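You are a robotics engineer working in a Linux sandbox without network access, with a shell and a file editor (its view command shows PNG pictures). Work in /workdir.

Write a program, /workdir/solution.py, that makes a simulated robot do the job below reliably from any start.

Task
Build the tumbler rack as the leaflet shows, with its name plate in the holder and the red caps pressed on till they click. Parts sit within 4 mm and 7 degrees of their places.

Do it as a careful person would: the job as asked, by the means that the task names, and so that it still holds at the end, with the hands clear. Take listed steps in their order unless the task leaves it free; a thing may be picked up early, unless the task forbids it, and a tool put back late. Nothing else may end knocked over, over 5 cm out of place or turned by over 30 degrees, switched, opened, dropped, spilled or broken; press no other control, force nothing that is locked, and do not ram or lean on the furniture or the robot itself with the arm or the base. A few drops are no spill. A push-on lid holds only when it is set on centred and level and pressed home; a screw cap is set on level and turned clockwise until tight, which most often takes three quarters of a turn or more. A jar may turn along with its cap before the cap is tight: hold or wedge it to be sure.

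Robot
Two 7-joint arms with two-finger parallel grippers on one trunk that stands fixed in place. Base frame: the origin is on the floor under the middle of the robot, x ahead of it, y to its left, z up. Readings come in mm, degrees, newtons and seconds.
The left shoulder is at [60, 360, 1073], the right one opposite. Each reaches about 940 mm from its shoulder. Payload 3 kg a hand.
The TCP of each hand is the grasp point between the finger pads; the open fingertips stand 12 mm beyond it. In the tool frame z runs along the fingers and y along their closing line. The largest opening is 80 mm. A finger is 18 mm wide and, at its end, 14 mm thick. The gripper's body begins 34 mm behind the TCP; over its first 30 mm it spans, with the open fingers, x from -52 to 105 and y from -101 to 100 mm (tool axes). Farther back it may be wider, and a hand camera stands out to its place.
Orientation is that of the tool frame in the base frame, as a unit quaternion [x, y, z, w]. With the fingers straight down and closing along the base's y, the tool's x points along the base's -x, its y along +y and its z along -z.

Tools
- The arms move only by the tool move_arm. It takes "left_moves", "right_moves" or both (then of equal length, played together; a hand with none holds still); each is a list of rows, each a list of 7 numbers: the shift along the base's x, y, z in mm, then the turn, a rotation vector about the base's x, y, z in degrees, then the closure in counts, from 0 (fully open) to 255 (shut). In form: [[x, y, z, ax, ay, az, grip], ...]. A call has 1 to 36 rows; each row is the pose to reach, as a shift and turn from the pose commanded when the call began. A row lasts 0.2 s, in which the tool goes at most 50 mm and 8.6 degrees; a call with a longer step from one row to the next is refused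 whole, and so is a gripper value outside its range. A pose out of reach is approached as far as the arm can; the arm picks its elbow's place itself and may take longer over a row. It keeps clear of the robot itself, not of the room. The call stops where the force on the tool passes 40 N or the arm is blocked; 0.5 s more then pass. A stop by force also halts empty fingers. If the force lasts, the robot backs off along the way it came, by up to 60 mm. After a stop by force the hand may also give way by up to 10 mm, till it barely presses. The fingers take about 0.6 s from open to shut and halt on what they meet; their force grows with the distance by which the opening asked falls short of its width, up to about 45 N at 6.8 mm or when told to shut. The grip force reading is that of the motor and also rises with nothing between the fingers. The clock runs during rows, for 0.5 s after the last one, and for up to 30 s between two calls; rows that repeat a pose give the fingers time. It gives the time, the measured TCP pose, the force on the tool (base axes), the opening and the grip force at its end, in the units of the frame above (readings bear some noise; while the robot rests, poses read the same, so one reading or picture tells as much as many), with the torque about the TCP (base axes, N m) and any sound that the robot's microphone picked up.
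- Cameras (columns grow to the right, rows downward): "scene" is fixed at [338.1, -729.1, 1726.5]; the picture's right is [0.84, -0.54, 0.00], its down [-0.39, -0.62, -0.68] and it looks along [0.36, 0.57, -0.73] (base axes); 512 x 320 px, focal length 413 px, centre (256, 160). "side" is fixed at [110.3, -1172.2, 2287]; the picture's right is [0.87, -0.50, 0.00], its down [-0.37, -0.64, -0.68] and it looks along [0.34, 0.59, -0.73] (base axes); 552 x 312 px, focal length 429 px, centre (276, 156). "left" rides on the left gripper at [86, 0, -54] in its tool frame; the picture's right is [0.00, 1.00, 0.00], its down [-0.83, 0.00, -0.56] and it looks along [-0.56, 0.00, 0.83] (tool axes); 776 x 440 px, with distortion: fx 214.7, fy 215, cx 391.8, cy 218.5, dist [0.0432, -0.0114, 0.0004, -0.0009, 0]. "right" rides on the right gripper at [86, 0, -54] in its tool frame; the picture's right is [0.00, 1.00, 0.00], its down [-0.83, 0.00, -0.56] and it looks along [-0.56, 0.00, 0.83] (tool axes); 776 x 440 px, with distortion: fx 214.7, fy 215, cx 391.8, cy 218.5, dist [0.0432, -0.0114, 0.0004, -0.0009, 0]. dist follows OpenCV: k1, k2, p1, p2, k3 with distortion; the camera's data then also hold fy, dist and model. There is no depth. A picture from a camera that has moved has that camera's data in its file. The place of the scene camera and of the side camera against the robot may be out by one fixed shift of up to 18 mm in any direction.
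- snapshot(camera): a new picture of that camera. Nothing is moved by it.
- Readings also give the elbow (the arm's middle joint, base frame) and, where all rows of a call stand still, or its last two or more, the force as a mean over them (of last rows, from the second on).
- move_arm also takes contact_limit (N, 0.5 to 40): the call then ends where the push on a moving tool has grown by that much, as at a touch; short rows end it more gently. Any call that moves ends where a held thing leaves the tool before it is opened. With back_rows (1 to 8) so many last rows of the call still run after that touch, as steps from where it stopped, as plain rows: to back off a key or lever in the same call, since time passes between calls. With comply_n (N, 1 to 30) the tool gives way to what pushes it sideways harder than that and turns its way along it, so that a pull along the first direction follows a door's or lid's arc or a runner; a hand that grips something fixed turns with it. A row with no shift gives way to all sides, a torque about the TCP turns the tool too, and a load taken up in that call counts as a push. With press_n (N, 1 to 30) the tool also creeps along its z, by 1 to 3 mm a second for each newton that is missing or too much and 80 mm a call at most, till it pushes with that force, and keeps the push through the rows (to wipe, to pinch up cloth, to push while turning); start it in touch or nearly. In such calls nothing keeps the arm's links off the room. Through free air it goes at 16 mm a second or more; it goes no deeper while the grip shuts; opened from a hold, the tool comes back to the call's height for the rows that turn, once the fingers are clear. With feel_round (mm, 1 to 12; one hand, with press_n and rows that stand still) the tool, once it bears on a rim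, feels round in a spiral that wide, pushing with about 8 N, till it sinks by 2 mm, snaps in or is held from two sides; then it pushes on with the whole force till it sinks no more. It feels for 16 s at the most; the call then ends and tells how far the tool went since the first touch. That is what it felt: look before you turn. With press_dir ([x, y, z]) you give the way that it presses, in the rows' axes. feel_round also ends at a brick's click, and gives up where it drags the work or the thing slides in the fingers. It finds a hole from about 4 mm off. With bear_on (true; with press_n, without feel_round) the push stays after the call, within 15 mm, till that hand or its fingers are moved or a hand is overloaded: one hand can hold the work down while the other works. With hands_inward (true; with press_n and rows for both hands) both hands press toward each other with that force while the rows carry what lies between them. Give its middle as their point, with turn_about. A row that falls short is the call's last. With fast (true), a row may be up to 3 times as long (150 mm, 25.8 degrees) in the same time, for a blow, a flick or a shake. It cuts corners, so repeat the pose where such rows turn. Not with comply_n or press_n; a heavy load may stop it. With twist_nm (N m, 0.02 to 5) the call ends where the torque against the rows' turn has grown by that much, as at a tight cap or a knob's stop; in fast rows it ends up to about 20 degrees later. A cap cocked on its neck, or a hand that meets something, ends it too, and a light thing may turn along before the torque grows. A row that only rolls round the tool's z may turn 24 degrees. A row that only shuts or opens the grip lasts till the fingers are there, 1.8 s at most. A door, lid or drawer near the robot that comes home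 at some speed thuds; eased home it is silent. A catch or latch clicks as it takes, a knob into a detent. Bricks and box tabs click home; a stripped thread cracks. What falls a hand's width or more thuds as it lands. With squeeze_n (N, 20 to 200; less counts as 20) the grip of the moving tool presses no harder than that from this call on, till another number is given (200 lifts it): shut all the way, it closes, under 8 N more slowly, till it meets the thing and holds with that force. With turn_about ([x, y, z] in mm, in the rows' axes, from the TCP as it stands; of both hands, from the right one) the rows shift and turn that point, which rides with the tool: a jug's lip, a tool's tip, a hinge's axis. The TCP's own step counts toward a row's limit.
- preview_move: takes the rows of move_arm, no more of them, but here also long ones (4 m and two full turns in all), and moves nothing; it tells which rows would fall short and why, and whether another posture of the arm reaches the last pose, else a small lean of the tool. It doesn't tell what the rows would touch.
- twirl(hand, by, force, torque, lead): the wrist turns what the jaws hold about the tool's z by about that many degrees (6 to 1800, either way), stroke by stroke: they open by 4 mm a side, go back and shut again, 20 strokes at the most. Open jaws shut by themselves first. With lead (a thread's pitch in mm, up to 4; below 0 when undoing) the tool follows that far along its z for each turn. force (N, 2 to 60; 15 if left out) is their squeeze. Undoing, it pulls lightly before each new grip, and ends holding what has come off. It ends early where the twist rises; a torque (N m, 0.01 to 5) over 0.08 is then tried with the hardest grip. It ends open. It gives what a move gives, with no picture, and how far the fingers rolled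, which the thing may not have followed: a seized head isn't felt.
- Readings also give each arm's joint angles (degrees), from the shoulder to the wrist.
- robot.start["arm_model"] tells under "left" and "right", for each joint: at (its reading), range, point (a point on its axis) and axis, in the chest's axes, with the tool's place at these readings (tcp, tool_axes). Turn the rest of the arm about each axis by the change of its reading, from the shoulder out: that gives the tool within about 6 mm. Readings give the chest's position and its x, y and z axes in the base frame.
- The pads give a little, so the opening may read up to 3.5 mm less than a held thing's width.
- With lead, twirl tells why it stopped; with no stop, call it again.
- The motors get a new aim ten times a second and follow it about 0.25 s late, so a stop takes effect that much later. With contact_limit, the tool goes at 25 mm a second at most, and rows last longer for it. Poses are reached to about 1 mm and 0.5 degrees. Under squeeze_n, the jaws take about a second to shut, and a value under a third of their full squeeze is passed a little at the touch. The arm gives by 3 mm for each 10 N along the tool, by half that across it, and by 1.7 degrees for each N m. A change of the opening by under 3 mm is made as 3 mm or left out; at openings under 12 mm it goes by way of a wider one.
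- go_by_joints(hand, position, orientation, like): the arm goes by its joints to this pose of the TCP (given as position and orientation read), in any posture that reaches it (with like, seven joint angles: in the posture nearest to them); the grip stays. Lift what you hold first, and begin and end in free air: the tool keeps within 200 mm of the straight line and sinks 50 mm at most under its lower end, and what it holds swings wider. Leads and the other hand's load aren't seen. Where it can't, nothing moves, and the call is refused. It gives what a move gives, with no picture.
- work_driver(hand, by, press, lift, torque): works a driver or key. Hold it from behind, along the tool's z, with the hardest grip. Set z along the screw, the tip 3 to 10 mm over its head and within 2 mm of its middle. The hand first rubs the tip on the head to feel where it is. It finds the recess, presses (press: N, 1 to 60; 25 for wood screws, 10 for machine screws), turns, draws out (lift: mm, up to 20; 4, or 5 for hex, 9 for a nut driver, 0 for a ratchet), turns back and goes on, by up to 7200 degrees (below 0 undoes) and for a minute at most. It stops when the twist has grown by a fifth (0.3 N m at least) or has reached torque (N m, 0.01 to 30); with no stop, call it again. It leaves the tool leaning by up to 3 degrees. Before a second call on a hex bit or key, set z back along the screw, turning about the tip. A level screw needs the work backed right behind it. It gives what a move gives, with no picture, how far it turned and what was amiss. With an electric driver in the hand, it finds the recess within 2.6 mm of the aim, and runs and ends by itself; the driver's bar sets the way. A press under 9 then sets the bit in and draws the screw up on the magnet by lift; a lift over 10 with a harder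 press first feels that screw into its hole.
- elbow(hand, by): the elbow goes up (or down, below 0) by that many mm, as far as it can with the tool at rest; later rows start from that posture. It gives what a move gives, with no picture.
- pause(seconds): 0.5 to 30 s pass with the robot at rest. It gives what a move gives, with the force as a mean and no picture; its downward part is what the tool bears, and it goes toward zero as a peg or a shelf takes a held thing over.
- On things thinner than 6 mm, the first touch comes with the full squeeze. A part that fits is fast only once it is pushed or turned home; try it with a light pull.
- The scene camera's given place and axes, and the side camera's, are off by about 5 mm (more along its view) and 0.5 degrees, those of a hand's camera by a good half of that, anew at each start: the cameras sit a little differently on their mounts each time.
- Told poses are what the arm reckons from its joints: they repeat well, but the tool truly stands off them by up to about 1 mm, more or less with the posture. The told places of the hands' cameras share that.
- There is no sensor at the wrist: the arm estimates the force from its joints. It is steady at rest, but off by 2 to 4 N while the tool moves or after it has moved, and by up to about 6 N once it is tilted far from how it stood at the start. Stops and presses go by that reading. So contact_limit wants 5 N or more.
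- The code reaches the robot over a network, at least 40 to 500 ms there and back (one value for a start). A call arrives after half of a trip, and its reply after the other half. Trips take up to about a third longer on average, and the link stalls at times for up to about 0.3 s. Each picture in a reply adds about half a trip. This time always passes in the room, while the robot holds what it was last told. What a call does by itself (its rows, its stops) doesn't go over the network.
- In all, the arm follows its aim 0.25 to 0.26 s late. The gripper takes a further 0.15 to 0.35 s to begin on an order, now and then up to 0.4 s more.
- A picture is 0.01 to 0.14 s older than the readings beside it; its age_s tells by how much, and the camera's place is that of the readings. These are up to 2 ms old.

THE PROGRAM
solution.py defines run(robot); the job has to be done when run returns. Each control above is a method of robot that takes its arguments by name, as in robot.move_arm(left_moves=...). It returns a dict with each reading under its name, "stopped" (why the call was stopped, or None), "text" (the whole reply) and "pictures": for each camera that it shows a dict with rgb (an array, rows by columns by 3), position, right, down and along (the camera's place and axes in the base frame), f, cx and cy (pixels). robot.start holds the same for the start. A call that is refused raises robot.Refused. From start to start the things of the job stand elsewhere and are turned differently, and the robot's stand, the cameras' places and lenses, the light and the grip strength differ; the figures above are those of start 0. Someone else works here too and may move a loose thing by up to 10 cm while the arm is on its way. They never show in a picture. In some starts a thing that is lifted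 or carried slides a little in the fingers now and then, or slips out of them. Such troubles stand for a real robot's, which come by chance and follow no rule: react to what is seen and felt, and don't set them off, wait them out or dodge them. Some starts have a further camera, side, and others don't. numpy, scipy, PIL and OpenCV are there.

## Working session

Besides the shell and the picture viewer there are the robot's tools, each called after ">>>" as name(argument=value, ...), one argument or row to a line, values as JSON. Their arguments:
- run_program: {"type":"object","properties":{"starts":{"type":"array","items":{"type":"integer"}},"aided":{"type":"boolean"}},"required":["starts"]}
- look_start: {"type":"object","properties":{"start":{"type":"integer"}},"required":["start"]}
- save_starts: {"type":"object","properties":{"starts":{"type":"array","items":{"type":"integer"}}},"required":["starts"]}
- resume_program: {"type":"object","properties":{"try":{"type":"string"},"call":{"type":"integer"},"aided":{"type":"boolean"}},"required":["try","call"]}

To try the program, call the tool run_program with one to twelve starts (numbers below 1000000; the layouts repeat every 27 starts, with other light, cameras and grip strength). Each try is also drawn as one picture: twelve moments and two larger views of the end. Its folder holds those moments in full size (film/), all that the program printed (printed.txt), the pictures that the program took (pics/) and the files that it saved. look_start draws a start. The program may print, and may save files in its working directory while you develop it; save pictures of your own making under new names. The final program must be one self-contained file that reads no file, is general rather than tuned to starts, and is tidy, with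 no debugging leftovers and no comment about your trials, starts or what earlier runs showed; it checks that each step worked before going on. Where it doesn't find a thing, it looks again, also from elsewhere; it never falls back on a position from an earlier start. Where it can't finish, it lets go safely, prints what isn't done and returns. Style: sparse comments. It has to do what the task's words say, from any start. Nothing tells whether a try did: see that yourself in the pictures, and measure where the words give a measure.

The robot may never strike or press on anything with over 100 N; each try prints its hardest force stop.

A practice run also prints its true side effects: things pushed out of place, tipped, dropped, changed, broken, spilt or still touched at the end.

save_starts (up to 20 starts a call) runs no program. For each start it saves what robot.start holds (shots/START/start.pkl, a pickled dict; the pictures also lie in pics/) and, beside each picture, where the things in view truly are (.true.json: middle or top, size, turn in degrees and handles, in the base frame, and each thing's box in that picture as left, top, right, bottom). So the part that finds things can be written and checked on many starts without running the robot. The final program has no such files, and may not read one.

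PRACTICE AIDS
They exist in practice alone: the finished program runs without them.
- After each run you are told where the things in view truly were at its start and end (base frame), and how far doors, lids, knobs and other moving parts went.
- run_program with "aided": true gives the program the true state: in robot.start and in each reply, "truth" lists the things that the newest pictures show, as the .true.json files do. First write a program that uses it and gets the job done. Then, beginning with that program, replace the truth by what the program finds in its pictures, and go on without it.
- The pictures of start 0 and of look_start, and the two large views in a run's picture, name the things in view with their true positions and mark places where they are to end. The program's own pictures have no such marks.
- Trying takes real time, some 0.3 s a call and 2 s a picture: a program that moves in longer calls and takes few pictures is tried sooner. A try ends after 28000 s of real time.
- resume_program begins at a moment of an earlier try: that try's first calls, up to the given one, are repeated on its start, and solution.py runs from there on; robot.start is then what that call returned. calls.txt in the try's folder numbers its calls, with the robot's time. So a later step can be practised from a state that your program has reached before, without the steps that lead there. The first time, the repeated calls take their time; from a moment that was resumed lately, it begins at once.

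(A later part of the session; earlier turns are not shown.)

```bash
cd /workdir; grep -n -e "^ *mat" -e confirm -e PLAN -e " held" -e found runs/035_start626/log.txt | sed -e 's/  */ /g' | cut -c1-150 | head -50
```

```text
19:mat [781.2 293.7 740. ] yaw 1.0 tilt 0.0 0.61
20:mat [ 774.5 -335.1 740. ] yaw -0.1 tilt 0.0 0.76
21: found upper divider [783.4 184.4 747.8] yaw 1.2 tilt 0.1 0.80 538 0.86 0 []
22: found upper divider [783.1 215.8 748.1] yaw 1.1 tilt 0.1 0.72 563 0.63 0 []
23: found lower divider [782.4 246.6 748.2] yaw 1.0 tilt 0.1 0.73 589 0.88 0 []
24: found lower divider [781.7 277.7 748.2] yaw 1.0 tilt 0.1 0.75 577 0.85 0 []
25: found rack wall [780.9 309. 748.9] yaw 1.1 tilt 0.2 0.71 531 0.84 0 []
26: found rack wall [780.3 339.6 749. ] yaw 1.1 tilt 0.1 0.69 599 0.97 0 []
27: found rack wall [779.7 371. 748.7] yaw 1.0 tilt 0.2 0.72 475 0.99 0 []
28: found rack wall [779.1 402.2 748.7] yaw 1.1 tilt 0.4 0.75 416 0.92 0 []
29: found name plate [ 684.8 -335.2 748.1] yaw 90.0 tilt 0.1 0.92 265 0.50 0 []
30: found corner post [ 825.9 -220.6 748.2] yaw 85.5 tilt 0.1 0.80 680 1.00 0 []
31: found corner post [ 815.9 -479.1 740.2] yaw -58.9 tilt 0.2 0.67 509 0.99 0 []
32: found corner post [ 772.8 -426.4 748.3] yaw 87.9 tilt 0.0 0.85 538 1.00 0 []
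33: found corner post [ 955.1 -463.6 739.9] yaw -3.6 tilt 0.2 0.85 420 0.99 0 []
34: found post cap [ 824.1 -281.3 748.3] yaw 4.6 tilt 0.1 0.88 153 0.99 0 []
35: found post cap [ 773.9 -369.4 748.4] yaw -2.1 tilt 0.0 0.83 143 0.99 0 []
36: found post cap [ 760.8 -487.4 740.5] yaw 0.3 tilt 0.0 0.74 98 0.94 0 []
37: found post cap [ 938.1 -378.8 745.8] yaw -0.3 tilt 12.8 0.82 106 0.92 0 []
53:PLAN name plate right 200.81 from [ 684.8 -335.2 748.1] yaw 90.0 tilt 0.1 to [557.3 -1.8 746. ] yaw 90.8 tilt 0.0 seat grasp [ 0. 0. 42.] (5, 21) [
57: confirm name plate 0.93 96 0.50 [ 0. 0.5 -0.2 0.2 -0.1 0. ]
72: held 0.79 [72.3 89.3] 167 [ 0.3 0.1 -0.3 0. 0. -0.1] [0.4 0.3 0.3 0.2 0.4 0.3] [-0. 0. 0.1 0. -0. -0.1]
83:PLAN corner post right 204.83 from [ 772.8 -426.4 748.3] yaw 87.9 tilt 0.0 to [815.6 119.2 746. ] yaw 90.7 tilt 0.0 seat grasp [ 0. 0. 82.] (28, 50
87: confirm corner post 0.80 99 1.00 [-0.2 -0.1 0.2 0. 0.1 0.7]
99: held 0.66 [66.3] 74 [-0.1 0.1 0.4 0.1 -0.3 0. ] [0.5 0.3 0.3 0.2 0.9 0.7] [ 0. 0. -0.]
110:PLAN corner post right 201.81 from [ 825.9 -220.6 748.2] yaw 85.5 tilt 0.1 to [ 818.5 -116.2 746. ] yaw 90.7 tilt 0.0 seat grasp [ 0. 0. 82.] (28,
113: confirm corner post 0.78 130 1.00 [1. 0.4 0.2 0.1 0.1 0.3]
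125: held 0.76 [76.2] 101 [ 0.3 -0. -0. 0.1 -0. -0. ] [0.5 0.3 0.3 0.2 0.3 0.6] [-0. 0. -0.]
136:PLAN corner post right 201.42 from [ 815.9 -479.1 740.2] yaw -58.9 tilt 0.2 to [579.6 116.2 746. ] yaw -89.0 tilt 0.0 seat grasp [ 0. 0. 82.] (28,
139: confirm corner post 0.81 128 1.00 [-0.7 -0.3 0.4 0.1 0.3 0. ]
151: held 0.84 [83.9] 110 [-0.1 -0.1 0.2 0.2 0.2 -0. ] [0.5 0.3 0.4 0.2 0.3 0.6] [-0. 0. -0.]
162:PLAN corner post right 207.05 from [ 955.1 -463.6 739.9] yaw -3.6 tilt 0.2 to [ 582.6 -119.8 746. ] yaw 90.9 tilt 0.0 seat grasp [-3.2 0. 83.8] (2
165: confirm corner post 0.80 130 1.00 [-0.1 0.6 0.7 0. -0. 0. ]
177: held 0.74 [73.8] 74 [-0.3 -0.1 0.2 0.3 0.4 -0.2] [0.8 0.3 0.3 0.2 1.1 0.7] [-0. 0. 0.]
188:PLAN rack wall left 210.16 from [780.3 339.6 749. ] yaw 1.1 tilt 0.1 to [817.1 1.9 764. ] yaw -89.1 tilt 0.0 seat grasp [-60. 0. 70.] (np.float64(
192: confirm rack wall 0.89 168 1.00 [ 0.2 0.3 -0. 0.1 0.1 0. ]
208: held 0.82 [79.9 86.4] 250 [ 0. -0.3 0.4 0. -0.1 0.1] [0.3 0.3 0.3 0.2 0.1 0.2] [ 0. 0.2 -0.1 -0. -0.2 0.1]
219:PLAN rack wall left 204.70 from [780.9 309. 748.9] yaw 1.1 tilt 0.2 to [ 701.6 -117.9 764. ] yaw 1.0 tilt 0.0 seat grasp [ 0. 0. 70.] (np.float64(
223: confirm rack wall 0.89 119 1.00 [ 0.8 -0.3 0.1 -0.4 0. -0. ]
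239: held 0.73 [68.8 86.7] 240 [ 0.7 -0.6 -0.4 0.9 0.1 -0.2] [0.3 0.3 0.3 0.1 0.1 0.1] [-0. 0.1 0.1 -0. -0.1 -0.1]
250:PLAN rack wall left 203.72 from [779.7 371. 748.7] yaw 1.0 tilt 0.2 to [697.5 118. 764. ] yaw 0.9 tilt 0.0 seat grasp [ 0. 0. 69.] (np.float64(6.0
254: confirm rack wall 0.86 125 1.00 [ 0.5 0.1 0.1 -0.1 0.2 0. ]
270: held 0.81 [78.1 87.9] 237 [ 0.3 -0.4 -0. 0.6 0. -0. ] [0.3 0.3 0.3 0.2 0.1 0.1] [-0. 0. -0. 0. -0.1 0. ]
281:PLAN rack wall left 201.25 from [779.1 402.2 748.7] yaw 1.1 tilt 0.4 to [581.6 -1.5 764. ] yaw -89.0 tilt 0.0 seat grasp [ 0. 0. 69.] (np.float64(
285: confirm rack wall 0.83 124 1.00 [ 1.7 -0.3 -0.4 -0.3 0.1 0. ]
301: held 0.76 [72.5 88.2] 237 [ 1.2 -0.4 -0.6 0.6 0. -0. ] [0.3 0.3 0.3 0.2 0.1 0.1] [ 0.1 -0. 0.1 -0.1 0.1 -0.1]
312:PLAN lower divider left 204.45 from [781.7 277.7 748.2] yaw 1.0 tilt 0.1 to [738.4 0.2 764. ] yaw -89.1 tilt 0.0 seat grasp [ 0. 0. 68.] (np.float
316: confirm lower divider 0.87 140 1.00 [-0.2 -0.7 0.4 -0.5 0.2 0.1]
332: held 0.81 [80.4 83.5] 264 [-0.7 -0.2 -0.3 0. -0.2 0.1] [0.3 0.3 0.3 0.2 0.1 0.1] [ 0. -0.1 0.1 -0.1 0.1 -0.1]
343:PLAN lower divider left 204.04 from [782.4 246.6 748.2] yaw 1.0 tilt 0.1 to [660.4 -0.8 764. ] yaw -89.0 tilt 0.0 seat grasp [ 0. 0. 68.] (np.floa
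```

>>> run_program(
  starts=[702,731,760,789,818,847,876,905,934,963,992,1022],
)

```text
start 702: the program ran to its end; ended at 706 s after 438 calls; force stops 0; side effects: none; picture: runs/036_start702/film.png
truly, at the start (base frame, mm): rack floor middle [771.0, 38.0, 752.0], turned -89.0 degrees; corner post middle [865.0, -192.0, 803.0], turned -90.0 degrees; corner post middle [939.0, -353.0, 793.0], turned 128.0 degrees; corner post middle [811.0, -307.0, 801.0], turned 106.0 degrees; corner post middle [874.0, -446.0, 791.0], turned 1.0 degrees; rack wall middle [791.0, 448.0, 788.0], turned -4.0 degrees; rack wall middle [789.0, 417.0, 788.0], turned -4.0 degrees; rack wall middle [787.0, 386.0, 788.0], turned -4.0 degrees; rack wall middle [785.0, 355.0, 788.0], turned -4.0 degrees; lower divider middle [783.0, 324.0, 787.0], turned -4.0 degrees; upper divider middle [780.0, 263.0, 787.0], turned -4.0 degrees; lower divider middle [782.0, 294.0, 787.0], turned -4.0 degrees; upper divider middle [778.0, 232.0, 787.0], turned -4.0 degrees; name plate middle [685.0, -285.0, 773.0], turned -90.0 degrees; post cap middle [775.0, -192.0, 755.0], turned -90.0 degrees; post cap middle [775.0, -254.0, 755.0], turned -90.0 degrees
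truly, at the end (base frame, mm): rack floor middle [696.0, 4.0, 752.0], turned -88.0 degrees; corner post middle [826.0, -108.0, 800.0], turned -88.0 degrees; corner post middle [580.0, 118.0, 800.0], turned -177.0 degrees; corner post middle [816.0, 127.0, 800.0], turned 93.0 degrees; corner post middle [590.0, -118.0, 800.0], turned 2.0 degrees; rack wall middle [709.0, -113.0, 804.0], turned 2.0 degrees; rack wall middle [699.0, 123.0, 804.0], turned 2.0 degrees; rack wall middle [585.0, 0.0, 804.0], turned -88.0 degrees; rack wall middle [821.0, 9.0, 804.0], turned -88.0 degrees; lower divider middle [664.0, 3.0, 803.0], turned -88.0 degrees; upper divider middle [704.0, -35.0, 803.0], turned 2.0 degrees; lower divider middle [742.0, 6.0, 803.0], turned -88.0 degrees; upper divider middle [701.0, 44.0, 803.0], turned 2.0 degrees; name plate middle [561.0, 0.0, 771.0], turned -88.0 degrees; post cap middle [580.0, 118.0, 852.0], turned -83.0 degrees; post cap middle [826.0, -108.0, 852.0], turned -97.0 degrees
Setback: no way is found to bring the next lower divider to its place.
The rack is built.

start 731: the program ran to its end; ended at 723 s after 356 calls; force stops 0; side effects: none; picture: runs/036_start731/film.png
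truly, at the start (base frame, mm): rack floor middle [776.0, 39.0, 752.0], turned -92.0 degrees; corner post middle [865.0, -192.0, 803.0], turned -90.0 degrees; corner post middle [943.0, -341.0, 793.0], turned 19.0 degrees; corner post middle [936.0, -420.0, 793.0], turned -22.0 degrees; corner post middle [790.0, -445.0, 793.0], turned -80.0 degrees; rack wall middle [793.0, 451.0, 788.0], turned -5.0 degrees; rack wall middle [790.0, 420.0, 788.0], turned -5.0 degrees; rack wall middle [787.0, 389.0, 788.0], turned -5.0 degrees; rack wall middle [785.0, 358.0, 788.0], turned -5.0 degrees; lower divider middle [782.0, 327.0, 787.0], turned -5.0 degrees; upper divider middle [777.0, 265.0, 787.0], turned -5.0 degrees; lower divider middle [779.0, 296.0, 787.0], turned -5.0 degrees; upper divider middle [774.0, 234.0, 787.0], turned -5.0 degrees; name plate middle [685.0, -285.0, 773.0], turned -90.0 degrees; post cap middle [762.0, -194.0, 755.0], turned 39.0 degrees; post cap middle [830.0, -289.0, 755.0], turned 33.0 degrees
truly, at the end (base frame, mm): rack floor middle [693.0, 3.0, 752.0], turned -89.0 degrees; corner post middle [816.0, 123.0, 800.0], turned -89.0 degrees; corner post middle [580.0, 118.0, 800.0], turned 91.0 degrees; corner post middle [585.0, -117.0, 800.0], turned 92.0 degrees; corner post middle [821.0, -113.0, 800.0], turned -89.0 degrees; rack wall middle [819.0, 5.0, 804.0], turned -89.0 degrees; rack wall middle [583.0, 1.0, 804.0], turned -89.0 degrees; rack wall middle [699.0, 121.0, 804.0], turned 1.0 degrees; rack wall middle [703.0, -115.0, 804.0], turned 1.0 degrees; lower divider middle [661.0, 3.0, 803.0], turned -89.0 degrees; upper divider middle [701.0, -36.0, 803.0], turned 1.0 degrees; lower divider middle [740.0, 4.0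, 803.0], turned -89.0 degrees; upper divider middle [701.0, 43.0, 803.0], turned 1.0 degrees; name plate middle [558.0, 0.0, 771.0], turned -89.0 degrees; post cap middle [821.0, -113.0, 852.0], turned 37.0 degrees; post cap middle [580.0, 118.0, 852.0], turned 33.0 degrees
The rack is built.

start 760: the program ran to its end; ended at 575 s after 375 calls; force stops 0; side effects: none; picture: runs/036_start760/film.png
truly, at the start (base frame, mm): rack floor middle [774.0, 77.0, 752.0], turned -87.0 degrees; corner post middle [842.0, -173.0, 801.0], turned -155.0 degrees; corner post middle [882.0, -391.0, 793.0], turned 93.0 degrees; corner post middle [785.0, -171.0, 801.0], turned -25.0 degrees; corner post middle [842.0, -331.0, 801.0], turned -3.0 degrees; rack wall middle [775.0, 494.0, 788.0], turned 0.0 degrees; rack wall middle [775.0, 463.0, 788.0], turned 0.0 degrees; rack wall middle [775.0, 432.0, 788.0], turned 0.0 degrees; rack wall middle [775.0, 401.0, 788.0], turned 0.0 degrees; lower divider middle [775.0, 370.0, 787.0], turned 0.0 degrees; upper divider middle [775.0, 308.0, 787.0], turned 0.0 degrees; lower divider middle [775.0, 339.0, 787.0], turned 0.0 degrees; upper divider middle [775.0, 277.0, 787.0], turned 0.0 degrees; name plate middle [700.0, -225.0, 773.0], turned -90.0 degrees; post cap middle [819.0, -111.0, 755.0], turned -59.0 degrees; post cap middle [929.0, -297.0, 755.0], turned 167.0 degrees
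truly, at the end (base frame, mm): rack floor middle [698.0, 57.0, 752.0], turned -87.0 degrees; corner post middle [580.0, 169.0, 800.0], turned -176.0 degrees; corner post middle [594.0, -67.0, 800.0], turned 93.0 degrees; corner post middle [815.0, 182.0, 800.0], turned 5.0 degrees; corner post middle [830.0, -53.0, 800.0], turned 4.0 degrees; rack wall middle [698.0, 175.0, 804.0], turned 3.0 degrees; rack wall middle [587.0, 51.0, 804.0], turned -87.0 degrees; rack wall middle [711.0, -60.0, 804.0], turned 3.0 degrees; rack wall middle [822.0, 64.0, 804.0], turned -87.0 degrees; lower divider middle [744.0, 59.0, 803.0], turned -87.0 degrees; upper divider middle [707.0, 18.0, 803.0], turned 3.0 degrees; lower divider middle [665.0, 55.0, 803.0], turned -87.0 degrees; upper divider middle [703.0, 97.0, 803.0], turned 3.0 degrees; name plate middle [563.0, 49.0, 771.0], turned -87.0 degrees; post cap middle [580.0, 169.0, 852.0], turned -55.0 degrees; post cap middle [594.0, -67.0, 852.0], turned 176.0 degrees
The rack is built.

start 789: the program ran to its end; ended at 1092 s after 544 calls; force stops 0; side effects: none; picture: runs/036_start789/film.png
truly, at the start (base frame, mm): rack floor middle [775.0, -23.0, 752.0], turned -90.0 degrees; corner post middle [938.0, -360.0, 793.0], turned -175.0 degrees; corner post middle [762.0, -296.0, 801.0], turned 136.0 degrees; corner post middle [768.0, -380.0, 801.0], turned -115.0 degrees; corner post middle [947.0, -477.0, 793.0], turned 33.0 degrees; rack wall middle [775.0, 394.0, 788.0], turned 0.0 degrees; rack wall middle [775.0, 363.0, 788.0], turned 0.0 degrees; rack wall middle [775.0, 332.0, 788.0], turned 0.0 degrees; rack wall middle [775.0, 301.0, 788.0], turned 0.0 degrees; lower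 divider middle [775.0, 270.0, 787.0], turned 0.0 degrees; upper divider middle [775.0, 208.0, 787.0], turned 0.0 degrees; lower divider middle [775.0, 239.0, 787.0], turned 0.0 degrees; upper divider middle [775.0, 177.0, 787.0], turned 0.0 degrees; name plate middle [685.0, -335.0, 773.0], turned -90.0 degrees; post cap middle [796.0, -225.0, 755.0], turned -159.0 degrees; post cap middle [814.0, -454.0, 755.0], turned 50.0 degrees
truly, at the end (base frame, mm): rack floor middle [687.0, 11.0, 752.0], turned -85.0 degrees; corner post middle [566.0, 119.0, 800.0], turned -175.0 degrees; corner post middle [822.0, -95.0, 800.0], turned -175.0 degrees; corner post middle [801.0, 140.0, 800.0], turned -176.0 degrees; corner post middle [587.0, -116.0, 800.0], turned 94.0 degrees; rack wall middle [577.0, 1.0, 804.0], turned -85.0 degrees; rack wall middle [684.0, 130.0, 804.0], turned 5.0 degrees; rack wall middle [812.0, 22.0, 804.0], turned -85.0 degrees; rack wall middle [706.0, -106.0, 804.0], turned 5.0 degrees; lower divider middle [655.0, 7.0, 803.0], turned -85.0 degrees; upper divider middle [698.0, -28.0, 803.0], turned 5.0 degrees; lower divider middle [734.0, 14.0, 803.0], turned -85.0 degrees; upper divider middle [691.0, 50.0, 803.0], turned 5.0 degrees; name plate middle [552.0, -1.0, 771.0], turned -85.0 degrees; post cap middle [801.0, 140.0, 852.0], turned 100.0 degrees; post cap middle [822.0, -95.0, 852.0], turned 60.0 degrees
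Setback: the right arm fell short.
Setback: no way is found to bring the next corner post to its place.
Setback: the lower divider slipped out.
Setback: the lower divider slipped out.
Setback: no way is found to bring the next post cap to its place.
Setback: the post cap is no longer where it was.
The rack is built.

start 818: the program ran to its end; ended at 586 s after 374 calls; force stops 0; side effects: none; picture: runs/036_start818/film.png
truly, at the start (base frame, mm): rack floor middle [775.0, -41.0, 752.0], turned -86.0 degrees; corner post middle [865.0, -242.0, 803.0], turned -90.0 degrees; corner post middle [907.0, -494.0, 793.0], turned 97.0 degrees; corner post middle [820.0, -421.0, 801.0], turned -90.0 degrees; corner post middle [784.0, -482.0, 793.0], turned -115.0 degrees; rack wall middle [765.0, 409.0, 788.0], turned 0.0 degrees; rack wall middle [765.0, 378.0, 788.0], turned 0.0 degrees; rack wall middle [765.0, 347.0, 788.0], turned 0.0 degrees; rack wall middle [765.0, 316.0, 788.0], turned 0.0 degrees; lower divider middle [765.0, 285.0, 787.0], turned 0.0 degrees; upper divider middle [764.0, 223.0, 787.0], turned 0.0 degrees; lower divider middle [765.0, 254.0, 787.0], turned 0.0 degrees; upper divider middle [764.0, 192.0, 787.0], turned 0.0 degrees; name plate middle [685.0, -335.0, 773.0], turned -90.0 degrees; post cap middle [775.0, -242.0, 755.0], turned -90.0 degrees; post cap middle [775.0, -304.0, 755.0], turned -90.0 degrees
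truly, at the end (base frame, mm): rack floor middle [693.0, -4.0, 752.0], turned -93.0 degrees; corner post middle [825.0, 107.0, 800.0], turned -93.0 degrees; corner post middle [576.0, -115.0, 800.0], turned 87.0 degrees; corner post middle [812.0, -128.0, 800.0], turned -93.0 degrees; corner post middle [589.0, 120.0, 800.0], turned -91.0 degrees; rack wall middle [694.0, -121.0, 804.0], turned -3.0 degrees; rack wall middle [583.0, 3.0, 804.0], turned -93.0 degrees; rack wall middle [819.0, -10.0, 804.0], turned -93.0 degrees; rack wall middle [708.0, 115.0, 804.0], turned -3.0 degrees; lower divider middle [740.0, -6.0, 803.0], turned -93.0 degrees; upper divider middle [699.0, -44.0, 803.0], turned -3.0 degrees; lower divider middle [661.0, -2.0, 803.0], turned -93.0 degrees; upper divider middle [703.0, 36.0, 803.0], turned -3.0 degrees; name plate middle [559.0, 3.0, 771.0], turned -93.0 degrees; post cap middle [812.0, -128.0, 852.0], turned -90.0 degrees; post cap middle [825.0, 107.0, 852.0], turned -155.0 degrees
Setback: the fingers did not get round the corner post.
The rack is built.

start 847: the program ran to its end; ended at 698 s after 368 calls; force stops 0; side effects: none; picture: runs/036_start847/film.png
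truly, at the start (base frame, mm): rack floor middle [771.0, -8.0, 752.0], turned -97.0 degrees; corner post middle [791.0, -264.0, 801.0], turned -74.0 degrees; corner post middle [788.0, -433.0, 801.0], turned 22.0 degrees; corner post middle [873.0, -480.0, 793.0], turned 17.0 degrees; corner post middle [865.0, -428.0, 803.0], turned -90.0 degrees; rack wall middle [775.0, 409.0, 788.0], turned -3.0 degrees; rack wall middle [774.0, 378.0, 788.0], turned -3.0 degrees; rack wall middle [772.0, 347.0, 788.0], turned -3.0 degrees; rack wall middle [771.0, 316.0, 788.0], turned -3.0 degrees; lower divider middle [769.0, 285.0, 787.0], turned -3.0 degrees; upper divider middle [767.0, 223.0, 787.0], turned -3.0 degrees; lower divider middle [768.0, 254.0, 787.0], turned -3.0 degrees; upper divider middle [765.0, 192.0, 787.0], turned -3.0 degrees; name plate middle [685.0, -335.0, 773.0], turned -90.0 degrees; post cap middle [765.0, -211.0, 755.0], turned -75.0 degrees; post cap middle [763.0, -316.0, 755.0], turned -69.0 degrees
truly, at the end (base frame, mm): rack floor middle [689.0, 1.0, 752.0], turned -89.0 degrees; corner post middle [812.0, 122.0, 800.0], turned -89.0 degrees; corner post middle [817.0, -115.0, 800.0], turned 1.0 degrees; corner post middle [581.0, -119.0, 800.0], turned 91.0 degrees; corner post middle [576.0, 117.0, 800.0], turned 0.0 degrees; rack wall middle [578.0, 0.0, 804.0], turned -89.0 degrees; rack wall middle [695.0, 120.0, 804.0], turned 1.0 degrees; rack wall middle [815.0, 5.0, 804.0], turned -89.0 degrees; rack wall middle [699.0, -117.0, 804.0], turned 1.0 degrees; lower divider middle [736.0, 3.0, 803.0], turned -89.0 degrees; upper divider middle [697.0, -38.0, 803.0], turned 1.0 degrees; lower divider middle [657.0, 1.0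, 803.0], turned -89.0 degrees; upper divider middle [696.0, 41.0, 803.0], turned 1.0 degrees; name plate middle [555.0, -1.0, 771.0], turned -89.0 degrees; post cap middle [576.0, 117.0, 852.0], turned -76.0 degrees; post cap middle [817.0, -115.0, 852.0], turned -72.0 degrees
The rack is built.

start 876: the program ran to its end; ended at 1286 s after 623 calls; force stops 0; side effects: none; picture: runs/036_start876/film.png
truly, at the start (base frame, mm): rack floor middle [771.0, 72.0, 752.0], turned -81.0 degrees; corner post middle [811.0, -155.0, 801.0], turned 129.0 degrees; corner post middle [838.0, -387.0, 793.0], turned -51.0 degrees; corner post middle [766.0, -397.0, 793.0], turned -61.0 degrees; corner post middle [824.0, -296.0, 801.0], turned 41.0 degrees; rack wall middle [769.0, 505.0, 788.0], turned 0.0 degrees; rack wall middle [769.0, 474.0, 788.0], turned 0.0 degrees; rack wall middle [769.0, 443.0, 788.0], turned 0.0 degrees; rack wall middle [769.0, 412.0, 788.0], turned 0.0 degrees; lower divider middle [769.0, 381.0, 787.0], turned 0.0 degrees; upper divider middle [769.0, 319.0, 787.0], turned 0.0 degrees; lower divider middle [769.0, 350.0, 787.0], turned 0.0 degrees; upper divider middle [769.0, 288.0, 787.0], turned 0.0 degrees; name plate middle [685.0, -235.0, 773.0], turned -90.0 degrees; post cap middle [922.0, -266.0, 755.0], turned -92.0 degrees; post cap middle [762.0, -251.0, 755.0], turned 177.0 degrees
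truly, at the end (base frame, mm): rack floor middle [698.0, 46.0, 752.0], turned -86.0 degrees; corner post middle [832.0, -62.0, 800.0], turned 94.0 degrees; corner post middle [597.0, -80.0, 800.0], turned -86.0 degrees; corner post middle [815.0, 173.0, 800.0], turned -86.0 degrees; corner post middle [579.0, 156.0, 800.0], turned 95.0 degrees; rack wall middle [588.0, 39.0, 804.0], turned -86.0 degrees; rack wall middle [698.0, 164.0, 804.0], turned 4.0 degrees; rack wall middle [714.0, -71.0, 804.0], turned 4.0 degrees; rack wall middle [823.0, 55.0, 804.0], turned -86.0 degrees; lower divider middle [666.0, 43.0, 803.0], turned -86.0 degrees; upper divider middle [708.0, 7.0, 803.0], turned 4.0 degrees; lower divider middle [745.0, 49.0, 803.0], turned -86.0 degrees; upper divider middle [702.0, 86.0, 803.0], turned 4.0 degrees; name plate middle [564.0, 36.0, 771.0], turned -86.0 degrees; post cap middle [832.0, -62.0, 852.0], turned -86.0 degrees; post cap middle [815.0, 173.0, 852.0], turned -174.0 degrees
Setback: the post cap is no longer where it was.
Setback: the fingers did not get round the post cap.
Setback: the fingers did not get round the post cap.
The rack is built.

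start 905: the program ran to its end; ended at 751 s after 365 calls; force stops 0; side effects: none; picture: runs/036_start905/film.png
truly, at the start (base frame, mm): rack floor middle [773.0, 45.0, 752.0], turned -84.0 degrees; corner post middle [781.0, -187.0, 801.0], turned -163.0 degrees; corner post middle [941.0, -399.0, 793.0], turned -123.0 degrees; corner post middle [845.0, -443.0, 793.0], turned 96.0 degrees; corner post middle [940.0, -304.0, 793.0], turned 95.0 degrees; rack wall middle [765.0, 456.0, 788.0], turned -1.0 degrees; rack wall middle [764.0, 425.0, 788.0], turned -1.0 degrees; rack wall middle [764.0, 394.0, 788.0], turned -1.0 degrees; rack wall middle [763.0, 363.0, 788.0], turned -1.0 degrees; lower divider middle [763.0, 332.0, 787.0], turned -1.0 degrees; upper divider middle [762.0, 270.0, 787.0], turned -1.0 degrees; lower divider middle [762.0, 301.0, 787.0], turned -1.0 degrees; upper divider middle [761.0, 239.0, 787.0], turned -1.0 degrees; name plate middle [685.0, -285.0, 773.0], turned -90.0 degrees; post cap middle [768.0, -445.0, 747.0], turned 10.0 degrees; post cap middle [815.0, -265.0, 755.0], turned -175.0 degrees
truly, at the end (base frame, mm): rack floor middle [692.0, 4.0, 752.0], turned -87.0 degrees; corner post middle [811.0, 129.0, 800.0], turned -177.0 degrees; corner post middle [588.0, -120.0, 800.0], turned 3.0 degrees; corner post middle [575.0, 116.0, 800.0], turned -177.0 degrees; corner post middle [824.0, -107.0, 800.0], turned 93.0 degrees; rack wall middle [818.0, 11.0, 804.0], turned -87.0 degrees; rack wall middle [581.0, -2.0, 804.0], turned -87.0 degrees; rack wall middle [693.0, 123.0, 804.0], turned 3.0 degrees; rack wall middle [706.0, -113.0, 804.0], turned 3.0 degrees; lower divider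 middle [739.0, 7.0, 803.0], turned -87.0 degrees; upper divider middle [701.0, -35.0, 803.0], turned 3.0 degrees; lower divider middle [660.0, 2.0, 803.0], turned -87.0 degrees; upper divider middle [698.0, 43.0, 803.0], turned 3.0 degrees; name plate middle [557.0, -3.0, 771.0], turned -87.0 degrees; post cap middle [575.0, 116.0, 852.0], turned 74.0 degrees; post cap middle [824.0, -107.0, 852.0], turned -178.0 degrees
The rack is built.

start 934: the program ran to its end; ended at 622 s after 387 calls; force stops 0; side effects: none; picture: runs/036_start934/film.png
truly, at the start (base frame, mm): rack floor middle [771.0, 23.0, 752.0], turned -90.0 degrees; corner post middle [897.0, -439.0, 793.0], turned -80.0 degrees; corner post middle [788.0, -308.0, 801.0], turned -30.0 degrees; corner post middle [954.0, -358.0, 793.0], turned 89.0 degrees; corner post middle [865.0, -378.0, 803.0], turned -90.0 degrees; rack wall middle [775.0, 443.0, 788.0], turned 0.0 degrees; rack wall middle [775.0, 412.0, 788.0], turned 0.0 degrees; rack wall middle [775.0, 381.0, 788.0], turned 0.0 degrees; rack wall middle [775.0, 350.0, 788.0], turned 0.0 degrees; lower divider middle [775.0, 319.0, 787.0], turned 0.0 degrees; upper divider middle [775.0, 257.0, 787.0], turned 0.0 degrees; lower divider middle [775.0, 288.0, 787.0], turned 0.0 degrees; upper divider middle [775.0, 226.0, 787.0], turned 0.0 degrees; name plate middle [685.0, -285.0, 773.0], turned -90.0 degrees; post cap middle [765.0, -428.0, 752.0], turned -85.0 degrees; post cap middle [836.0, -437.0, 747.0], turned 65.0 degrees
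truly, at the end (base frame, mm): rack floor middle [693.0, 2.0, 752.0], turned -88.0 degrees; corner post middle [586.0, -119.0, 800.0], turned -88.0 degrees; corner post middle [815.0, 124.0, 800.0], turned 2.0 degrees; corner post middle [579.0, 118.0, 800.0], turned 91.0 degrees; corner post middle [822.0, -112.0, 800.0], turned -88.0 degrees; rack wall middle [582.0, -1.0, 804.0], turned -88.0 degrees; rack wall middle [697.0, 121.0, 804.0], turned 2.0 degrees; rack wall middle [704.0, -116.0, 804.0], turned 1.0 degrees; rack wall middle [819.0, 6.0, 804.0], turned -89.0 degrees; lower divider middle [661.0, 1.0, 803.0], turned -88.0 degrees; upper divider middle [701.0, -37.0, 803.0], turned 2.0 degrees; lower divider middle [739.0, 3.0, 803.0], turned -88.0 degrees; upper divider middle [699.0, 41.0, 803.0], turned 2.0 degrees; name plate middle [558.0, -1.0, 771.0], turned -89.0 degrees; post cap middle [815.0, 124.0, 852.0], turned -123.0 degrees; post cap middle [586.0, -119.0, 852.0], turned 70.0 degrees
Setback: the post cap is no longer where it was.
Setback: the rack is not seen.
The rack is built.

start 963: the program ran to its end; ended at 585 s after 357 calls; force stops 0; side effects: none; picture: runs/036_start963/film.png
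truly, at the start (base frame, mm): rack floor middle [720.0, -19.0, 752.0], turned 78.0 degrees; corner post middle [921.0, -369.0, 801.0], turned 171.0 degrees; corner post middle [820.0, -263.0, 801.0], turned 118.0 degrees; corner post middle [770.0, -213.0, 801.0], turned 22.0 degrees; corner post middle [826.0, -422.0, 801.0], turned 113.0 degrees; rack wall middle [790.0, 413.0, 788.0], turned -5.0 degrees; rack wall middle [787.0, 382.0, 788.0], turned -5.0 degrees; rack wall middle [785.0, 351.0, 788.0], turned -5.0 degrees; rack wall middle [782.0, 320.0, 788.0], turned -5.0 degrees; lower divider middle [779.0, 289.0, 787.0], turned -5.0 degrees; upper divider middle [774.0, 227.0, 787.0], turned -5.0 degrees; lower divider middle [777.0, 258.0, 787.0], turned -5.0 degrees; upper divider middle [771.0, 196.0, 787.0], turned -5.0 degrees; name plate middle [685.0, -335.0, 773.0], turned -90.0 degrees; post cap middle [913.0, -445.0, 755.0], turned -78.0 degrees; post cap middle [782.0, -362.0, 755.0], turned 2.0 degrees
truly, at the end (base frame, mm): rack floor middle [684.0, -6.0, 752.0], turned 86.0 degrees; corner post middle [551.0, -114.0, 800.0], turned 176.0 degrees; corner post middle [568.0, 121.0, 800.0], turned 86.0 degrees; corner post middle [803.0, 104.0, 800.0], turned -3.0 degrees; corner post middle [787.0, -131.0, 800.0], turned 84.0 degrees; rack wall middle [559.0, 4.0, 804.0], turned -94.0 degrees; rack wall middle [686.0, 113.0, 804.0], turned -4.0 degrees; rack wall middle [669.0, -122.0, 804.0], turned -4.0 degrees; rack wall middle [796.0, -13.0, 804.0], turned -94.0 degrees; lower divider middle [639.0, -2.0, 803.0], turned -94.0 degrees; upper divider middle [681.0, 35.0, 803.0], turned -4.0 degrees; lower divider middle [717.0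, -8.0, 803.0], turned -94.0 degrees; upper divider middle [676.0, -44.0, 803.0], turned -4.0 degrees; name plate middle [819.0, -15.0, 771.0], turned -94.0 degrees; post cap middle [551.0, -114.0, 851.0], turned -79.0 degrees; post cap middle [803.0, 104.0, 852.0], turned 10.0 degrees
The rack is built.

start 992: the program ran to its end; ended at 811 s after 432 calls; force stops 0; side effects: none; picture: runs/036_start992/film.png
truly, at the start (base frame, mm): rack floor middle [786.0, 82.0, 752.0], turned -90.0 degrees; corner post middle [865.0, -142.0, 803.0], turned -90.0 degrees; corner post middle [865.0, -204.0, 803.0], turned -90.0 degrees; corner post middle [941.0, -278.0, 793.0], turned -78.0 degrees; corner post middle [825.0, -375.0, 793.0], turned -77.0 degrees; rack wall middle [775.0, 493.0, 788.0], turned 0.0 degrees; rack wall middle [775.0, 462.0, 788.0], turned 0.0 degrees; rack wall middle [775.0, 431.0, 788.0], turned 0.0 degrees; rack wall middle [775.0, 400.0, 788.0], turned 0.0 degrees; lower divider middle [775.0, 369.0, 787.0], turned 0.0 degrees; upper divider middle [775.0, 307.0, 787.0], turned 0.0 degrees; lower divider middle [775.0, 338.0, 787.0], turned 0.0 degrees; upper divider middle [775.0, 276.0, 787.0], turned 0.0 degrees; name plate middle [685.0, -235.0, 773.0], turned -90.0 degrees; post cap middle [786.0, -127.0, 755.0], turned -8.0 degrees; post cap middle [775.0, -204.0, 755.0], turned -90.0 degrees
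truly, at the end (base frame, mm): rack floor middle [689.0, 42.0, 752.0], turned -88.0 degrees; corner post middle [574.0, 156.0, 800.0], turned -87.0 degrees; corner post middle [818.0, -72.0, 800.0], turned -88.0 degrees; corner post middle [583.0, -80.0, 800.0], turned 2.0 degrees; corner post middle [810.0, 164.0, 800.0], turned -88.0 degrees; rack wall middle [814.0, 46.0, 804.0], turned -88.0 degrees; rack wall middle [579.0, 38.0, 804.0], turned -88.0 degrees; rack wall middle [693.0, 160.0, 804.0], turned 2.0 degrees; rack wall middle [700.0, -76.0, 804.0], turned 2.0 degrees; lower divider middle [657.0, 41.0, 803.0], turned -88.0 degrees; upper divider middle [698.0, 3.0, 803.0], turned 2.0 degrees; lower divider middle [736.0, 43.0, 803.0], turned -88.0 degrees; upper divider middle [695.0, 81.0, 803.0], turned 2.0 degrees; name plate middle [554.0, 37.0, 771.0], turned -88.0 degrees; post cap middle [574.0, 156.0, 852.0], turned -11.0 degrees; post cap middle [810.0, 164.0, 852.0], turned -96.0 degrees
Setback: no way is found to bring the next post cap to its place.
The rack is built.

start 1022: the program ran to its end; ended at 593 s after 356 calls; force stops 0; side effects: none; picture: runs/036_start1022/film.png
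truly, at the start (base frame, mm): rack floor middle [776.0, -77.0, 752.0], turned -84.0 degrees; corner post middle [865.0, -292.0, 803.0], turned -90.0 degrees; corner post middle [865.0, -354.0, 803.0], turned -90.0 degrees; corner post middle [920.0, -526.0, 793.0], turned 155.0 degrees; corner post middle [801.0, -536.0, 793.0], turned 136.0 degrees; rack wall middle [781.0, 341.0, 788.0], turned 0.0 degrees; rack wall middle [781.0, 310.0, 788.0], turned 0.0 degrees; rack wall middle [781.0, 279.0, 788.0], turned 0.0 degrees; rack wall middle [781.0, 248.0, 788.0], turned 0.0 degrees; lower divider middle [781.0, 217.0, 787.0], turned 0.0 degrees; upper divider middle [781.0, 155.0, 787.0], turned 0.0 degrees; lower divider middle [781.0, 186.0, 787.0], turned 0.0 degrees; upper divider middle [781.0, 124.0, 787.0], turned 0.0 degrees; name plate middle [685.0, -385.0, 773.0], turned -90.0 degrees; post cap middle [775.0, -292.0, 755.0], turned -90.0 degrees; post cap middle [933.0, -439.0, 753.0], turned 132.0 degrees
truly, at the end (base frame, mm): rack floor middle [694.0, -44.0, 752.0], turned -87.0 degrees; corner post middle [590.0, -167.0, 800.0], turned -87.0 degrees; corner post middle [578.0, 69.0, 800.0], turned -86.0 degrees; corner post middle [825.0, -156.0, 800.0], turned -178.0 degrees; corner post middle [814.0, 80.0, 800.0], turned -177.0 degrees; rack wall middle [820.0, -38.0, 804.0], turned -87.0 degrees; rack wall middle [707.0, -161.0, 804.0], turned 3.0 degrees; rack wall middle [697.0, 75.0, 804.0], turned 3.0 degrees; rack wall middle [584.0, -49.0, 804.0], turned -87.0 degrees; lower divider middle [741.0, -41.0, 803.0], turned -87.0 degrees; upper divider middle [703.0, -82.0, 803.0], turned 3.0 degrees; lower divider middle [662.0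, -45.0, 803.0], turned -87.0 degrees; upper divider middle [700.0, -4.0, 803.0], turned 3.0 degrees; name plate middle [560.0, -50.0, 771.0], turned -87.0 degrees; post cap middle [825.0, -156.0, 852.0], turned -85.0 degrees; post cap middle [590.0, -167.0, 852.0], turned 91.0 degrees
The rack is built.
```

```bash
cd /workdir; grep -n -B22 -A14 "SETBACK no way" runs/036_start702/log.txt | grep -v "view #" | sed -e 's/  */ /g' -e 's/np.float64//g' | cut -c1-260
```

```text
425- lowered [ 0.2 0.1 6.7 0.1 0. -0.1]
426- #281 t447 l 5 [664. 3.7 924.4] [ 0. -0. -88.] err [-0.8 0.4 -0.5 0.3 0.2 0. ] F [-0.5 0.3 -0.4] M gap 4.40 q [-118 -44 139 88 30 61 -74] 
427- plan lower divider left 16.40 from [663. 5.1 856.4] yaw -87.6 tilt 0.7 to [663.5 3.9 764. ] yaw -87.5 tilt 0.0 seat grasp [ 0.2 0.2 67.5] (4, 80.0) [ 1. 0. -0. -88.] [ -0. 0. 0. -88.] 102.92 105.33
428- #282 t450 r 13 [ 540. -430. 1010.] [ 0. -0. -0.] err [ 0.4 -0.3 -0.4 0.2 -0.1 -0.1] F [0. 0.5 1. ] M gap 79.90 q [ 0 -6 -8 136 -1 51 -8] 
429- #284 t451 l 1 [663.7 3.7 932.5] [ -0. 0. -88.] err [-0. 0.6 -0.3 -0. 0.1 -0.1] F [ 0. -0.6 -1.3] M gap 4.40 q [-118 -43 139 88 31 61 -74] 
430- #285 t452 l 1 [663.7 3.7 922.5] [ -0. 0. -88.] err [-0. 0.8 0.8 -0. 0.1 -0.1] F [1.6 0.8 0.9] M [0.08, 0.24, 0.15] gap 4.40 q [-118 -43 139 88 31 60 -74] {'contact_limit': 9} 
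431- #287 t455 r 11 [479.9 -44.5 944.8] [ 8. -29. 15.] err [ 0.2 0. 0.2 -0.3 0. -0.2] F [-0.2 1.4 0.9] M gap 79.90 q [ 3 3 29 143 -62 11 76] 
434- register left 0.64 0.62 1184 [-0.1 0.8 1.9 0.2 -0.1 -0.1]
435- register again left 0.64 0.62 1184 [ 0.2 0.4 1.9 0.2 -0.1 0. ]
436- register again right 0.77 0.62 784 [ 0.3 -0. 0.7 -0.1 -0. -0. ]
437- still 0.75 slid 0.75
438- held 0.75 [76.9 68.7] 263 [ 0.4 -0.1 0.1 0.1 -0.2 -0. ] [0.3 0.3 0.3 0.5 0.1 0.1] [ 0. -0.1 -0.1 -0. 0.1 0.1]
439- #290 t457 l 2 [663.5 3.9 917.4] [ 0. -0. -88.] err [ 0.7 -0.4 -0.2 0. -0.2 0. ] F [ 0.7 -1.8 0.7] M gap 4.40 q [-118 -44 139 88 31 60 -74] 
440- #291 t460 l 3 [663.5 3.9 830.4] [ 0. -0. -88.] err [-1.1 -0.1 20. 0.3 0.2 0. ] F [-0.7 -0.9 -0.4] M [0.31, -0.02, -0.02] gap 4.40 q [-121 -48 145 89 32 53 -74] {'contact_limit': 10} left hand out of reach, approached as far as the arm can: row 3 (row 3: t
441- lowered [-1.3 0.3 17. 0.3 0.2 0. ]
442- #292 t462 l 4 [662.4 3.8 924.4] [ 1. 0. -88.] err [ 0.4 0.3 -0.2 0. 0. 0. ] F [ 0.6 -0.4 -1.5] M gap 4.40 q [-117 -44 138 88 32 61 -74] 
443- #293 t467 l 21 [600. 326.1 833.7] [ 1. 0. -88.] err [ 0.2 0. -0.2 0. 0. -0.1] F [-0.2 -1.2 -0.4] M gap 4.40 q [-130 -31 135 127 38 36 -110] 
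444- #294 t469 l 3 [600.1 326.1 740. ] [ 1. 0. -88.] err [ 0.5 0.1 68.7 0. 0. -0.1] F [-0.2 -1. 1.6] M [0.19, -0.09, 0.16] gap 4.40 q [-132 -35 138 126 41 34 -112] {'contact_limit': 6} stopped in row 1 (left hand): the force on the tool changed by as much as w
445- #295 t470 l 1 [600.6 326.2 808.7] [ 1. 0. -88.] err [ 0. 0. 0. -0. -0. 0.] F [-0.2 -1.1 2.1] M gap 17.80 q [-132 -35 138 126 41 34 -112] 
446- #296 t472 l 4 [600.6 326.2 873.7] [ 1. 0. -88.] err [-0.8 -0.2 0.3 0. 0. 0. ] F [ 0.4 -0.1 1.5] M gap 17.80 q [-124 -27 129 128 33 40 -106] 
447:SETBACK no way is found to bring the next lower divider to its place 
448-MARK 296 979 s real
449- #297 t474 l 12 [600. 380. 997.] [ -0. -0. -30.] err [ 0.2 -0.3 0.1 -0. -0.1 0.1] F [-1. -1.8 0.3] M gap 79.90 q [-104 -20 99 125 25 55 -50] 
451- #299 t477 l 7 [600. 180. 997.] [ -0. -0. -20.] err [-0.6 -0.6 0.3 0.2 -0. 0.3] F [ 0.6 0.5 -0.8] M gap 79.90 q [-92 -28 104 118 32 59 -23] 
453- #301 t480 l 12 [730. 240. 997.] [ -0. 0. -95.] err [ 0. 0.4 -0.5 -0.1 0.2 0.2] F [ 2.4 -3.2 2.1] M gap 79.90 q [-131 -37 131 90 30 67 -102] 
455- register left 0.63 0.62 1591 [-0.4 -0.8 1. -0.2 0. -0.1]
456- mat left 0.75 469 0.76 [ 0.4 -0.6 0. 0. 0. -0. ]
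457- mat right 0.77 193 0.78 [-0.9 0.2 -0.1 -0. -0. 0.2]
458- found lower divider [599.3 327.2 740.9] yaw -87.6 tilt 0.1 0.78 789 0.67 0 []
459-PLAN lower divider left 201.39 from [599.3 327.2 740.9] yaw -87.6 tilt 0.1 to [662.8 3.6 764. ] yaw -87.7 tilt 0.0 seat grasp [-18. 0. 68.] ((5.0), 16) [ 0. 0. -0. -88.] [ -0. -0. 0. -88.] 264.54 115.68
460- #303 t488 r 13 [ 540. -430. 1010.] [ 0. -0. -0.] err [ 0.4 -0.2 1. -0.2 -0.1 -0.1] F [-0.8 0.2 0.6] M gap 79.90 q [ 0 -6 -8 136 -1 51 -7] 
461- #306 t490 l 7 [598.7 345.1 863.9] [ 0. 0. -88.] err [ 0.2 0.7 0.4 0. -0. -0.1] F [ 0.4 -1.6 0.8] M gap 16.30 q [-126 -29 129 128 36 39 -111] 
```

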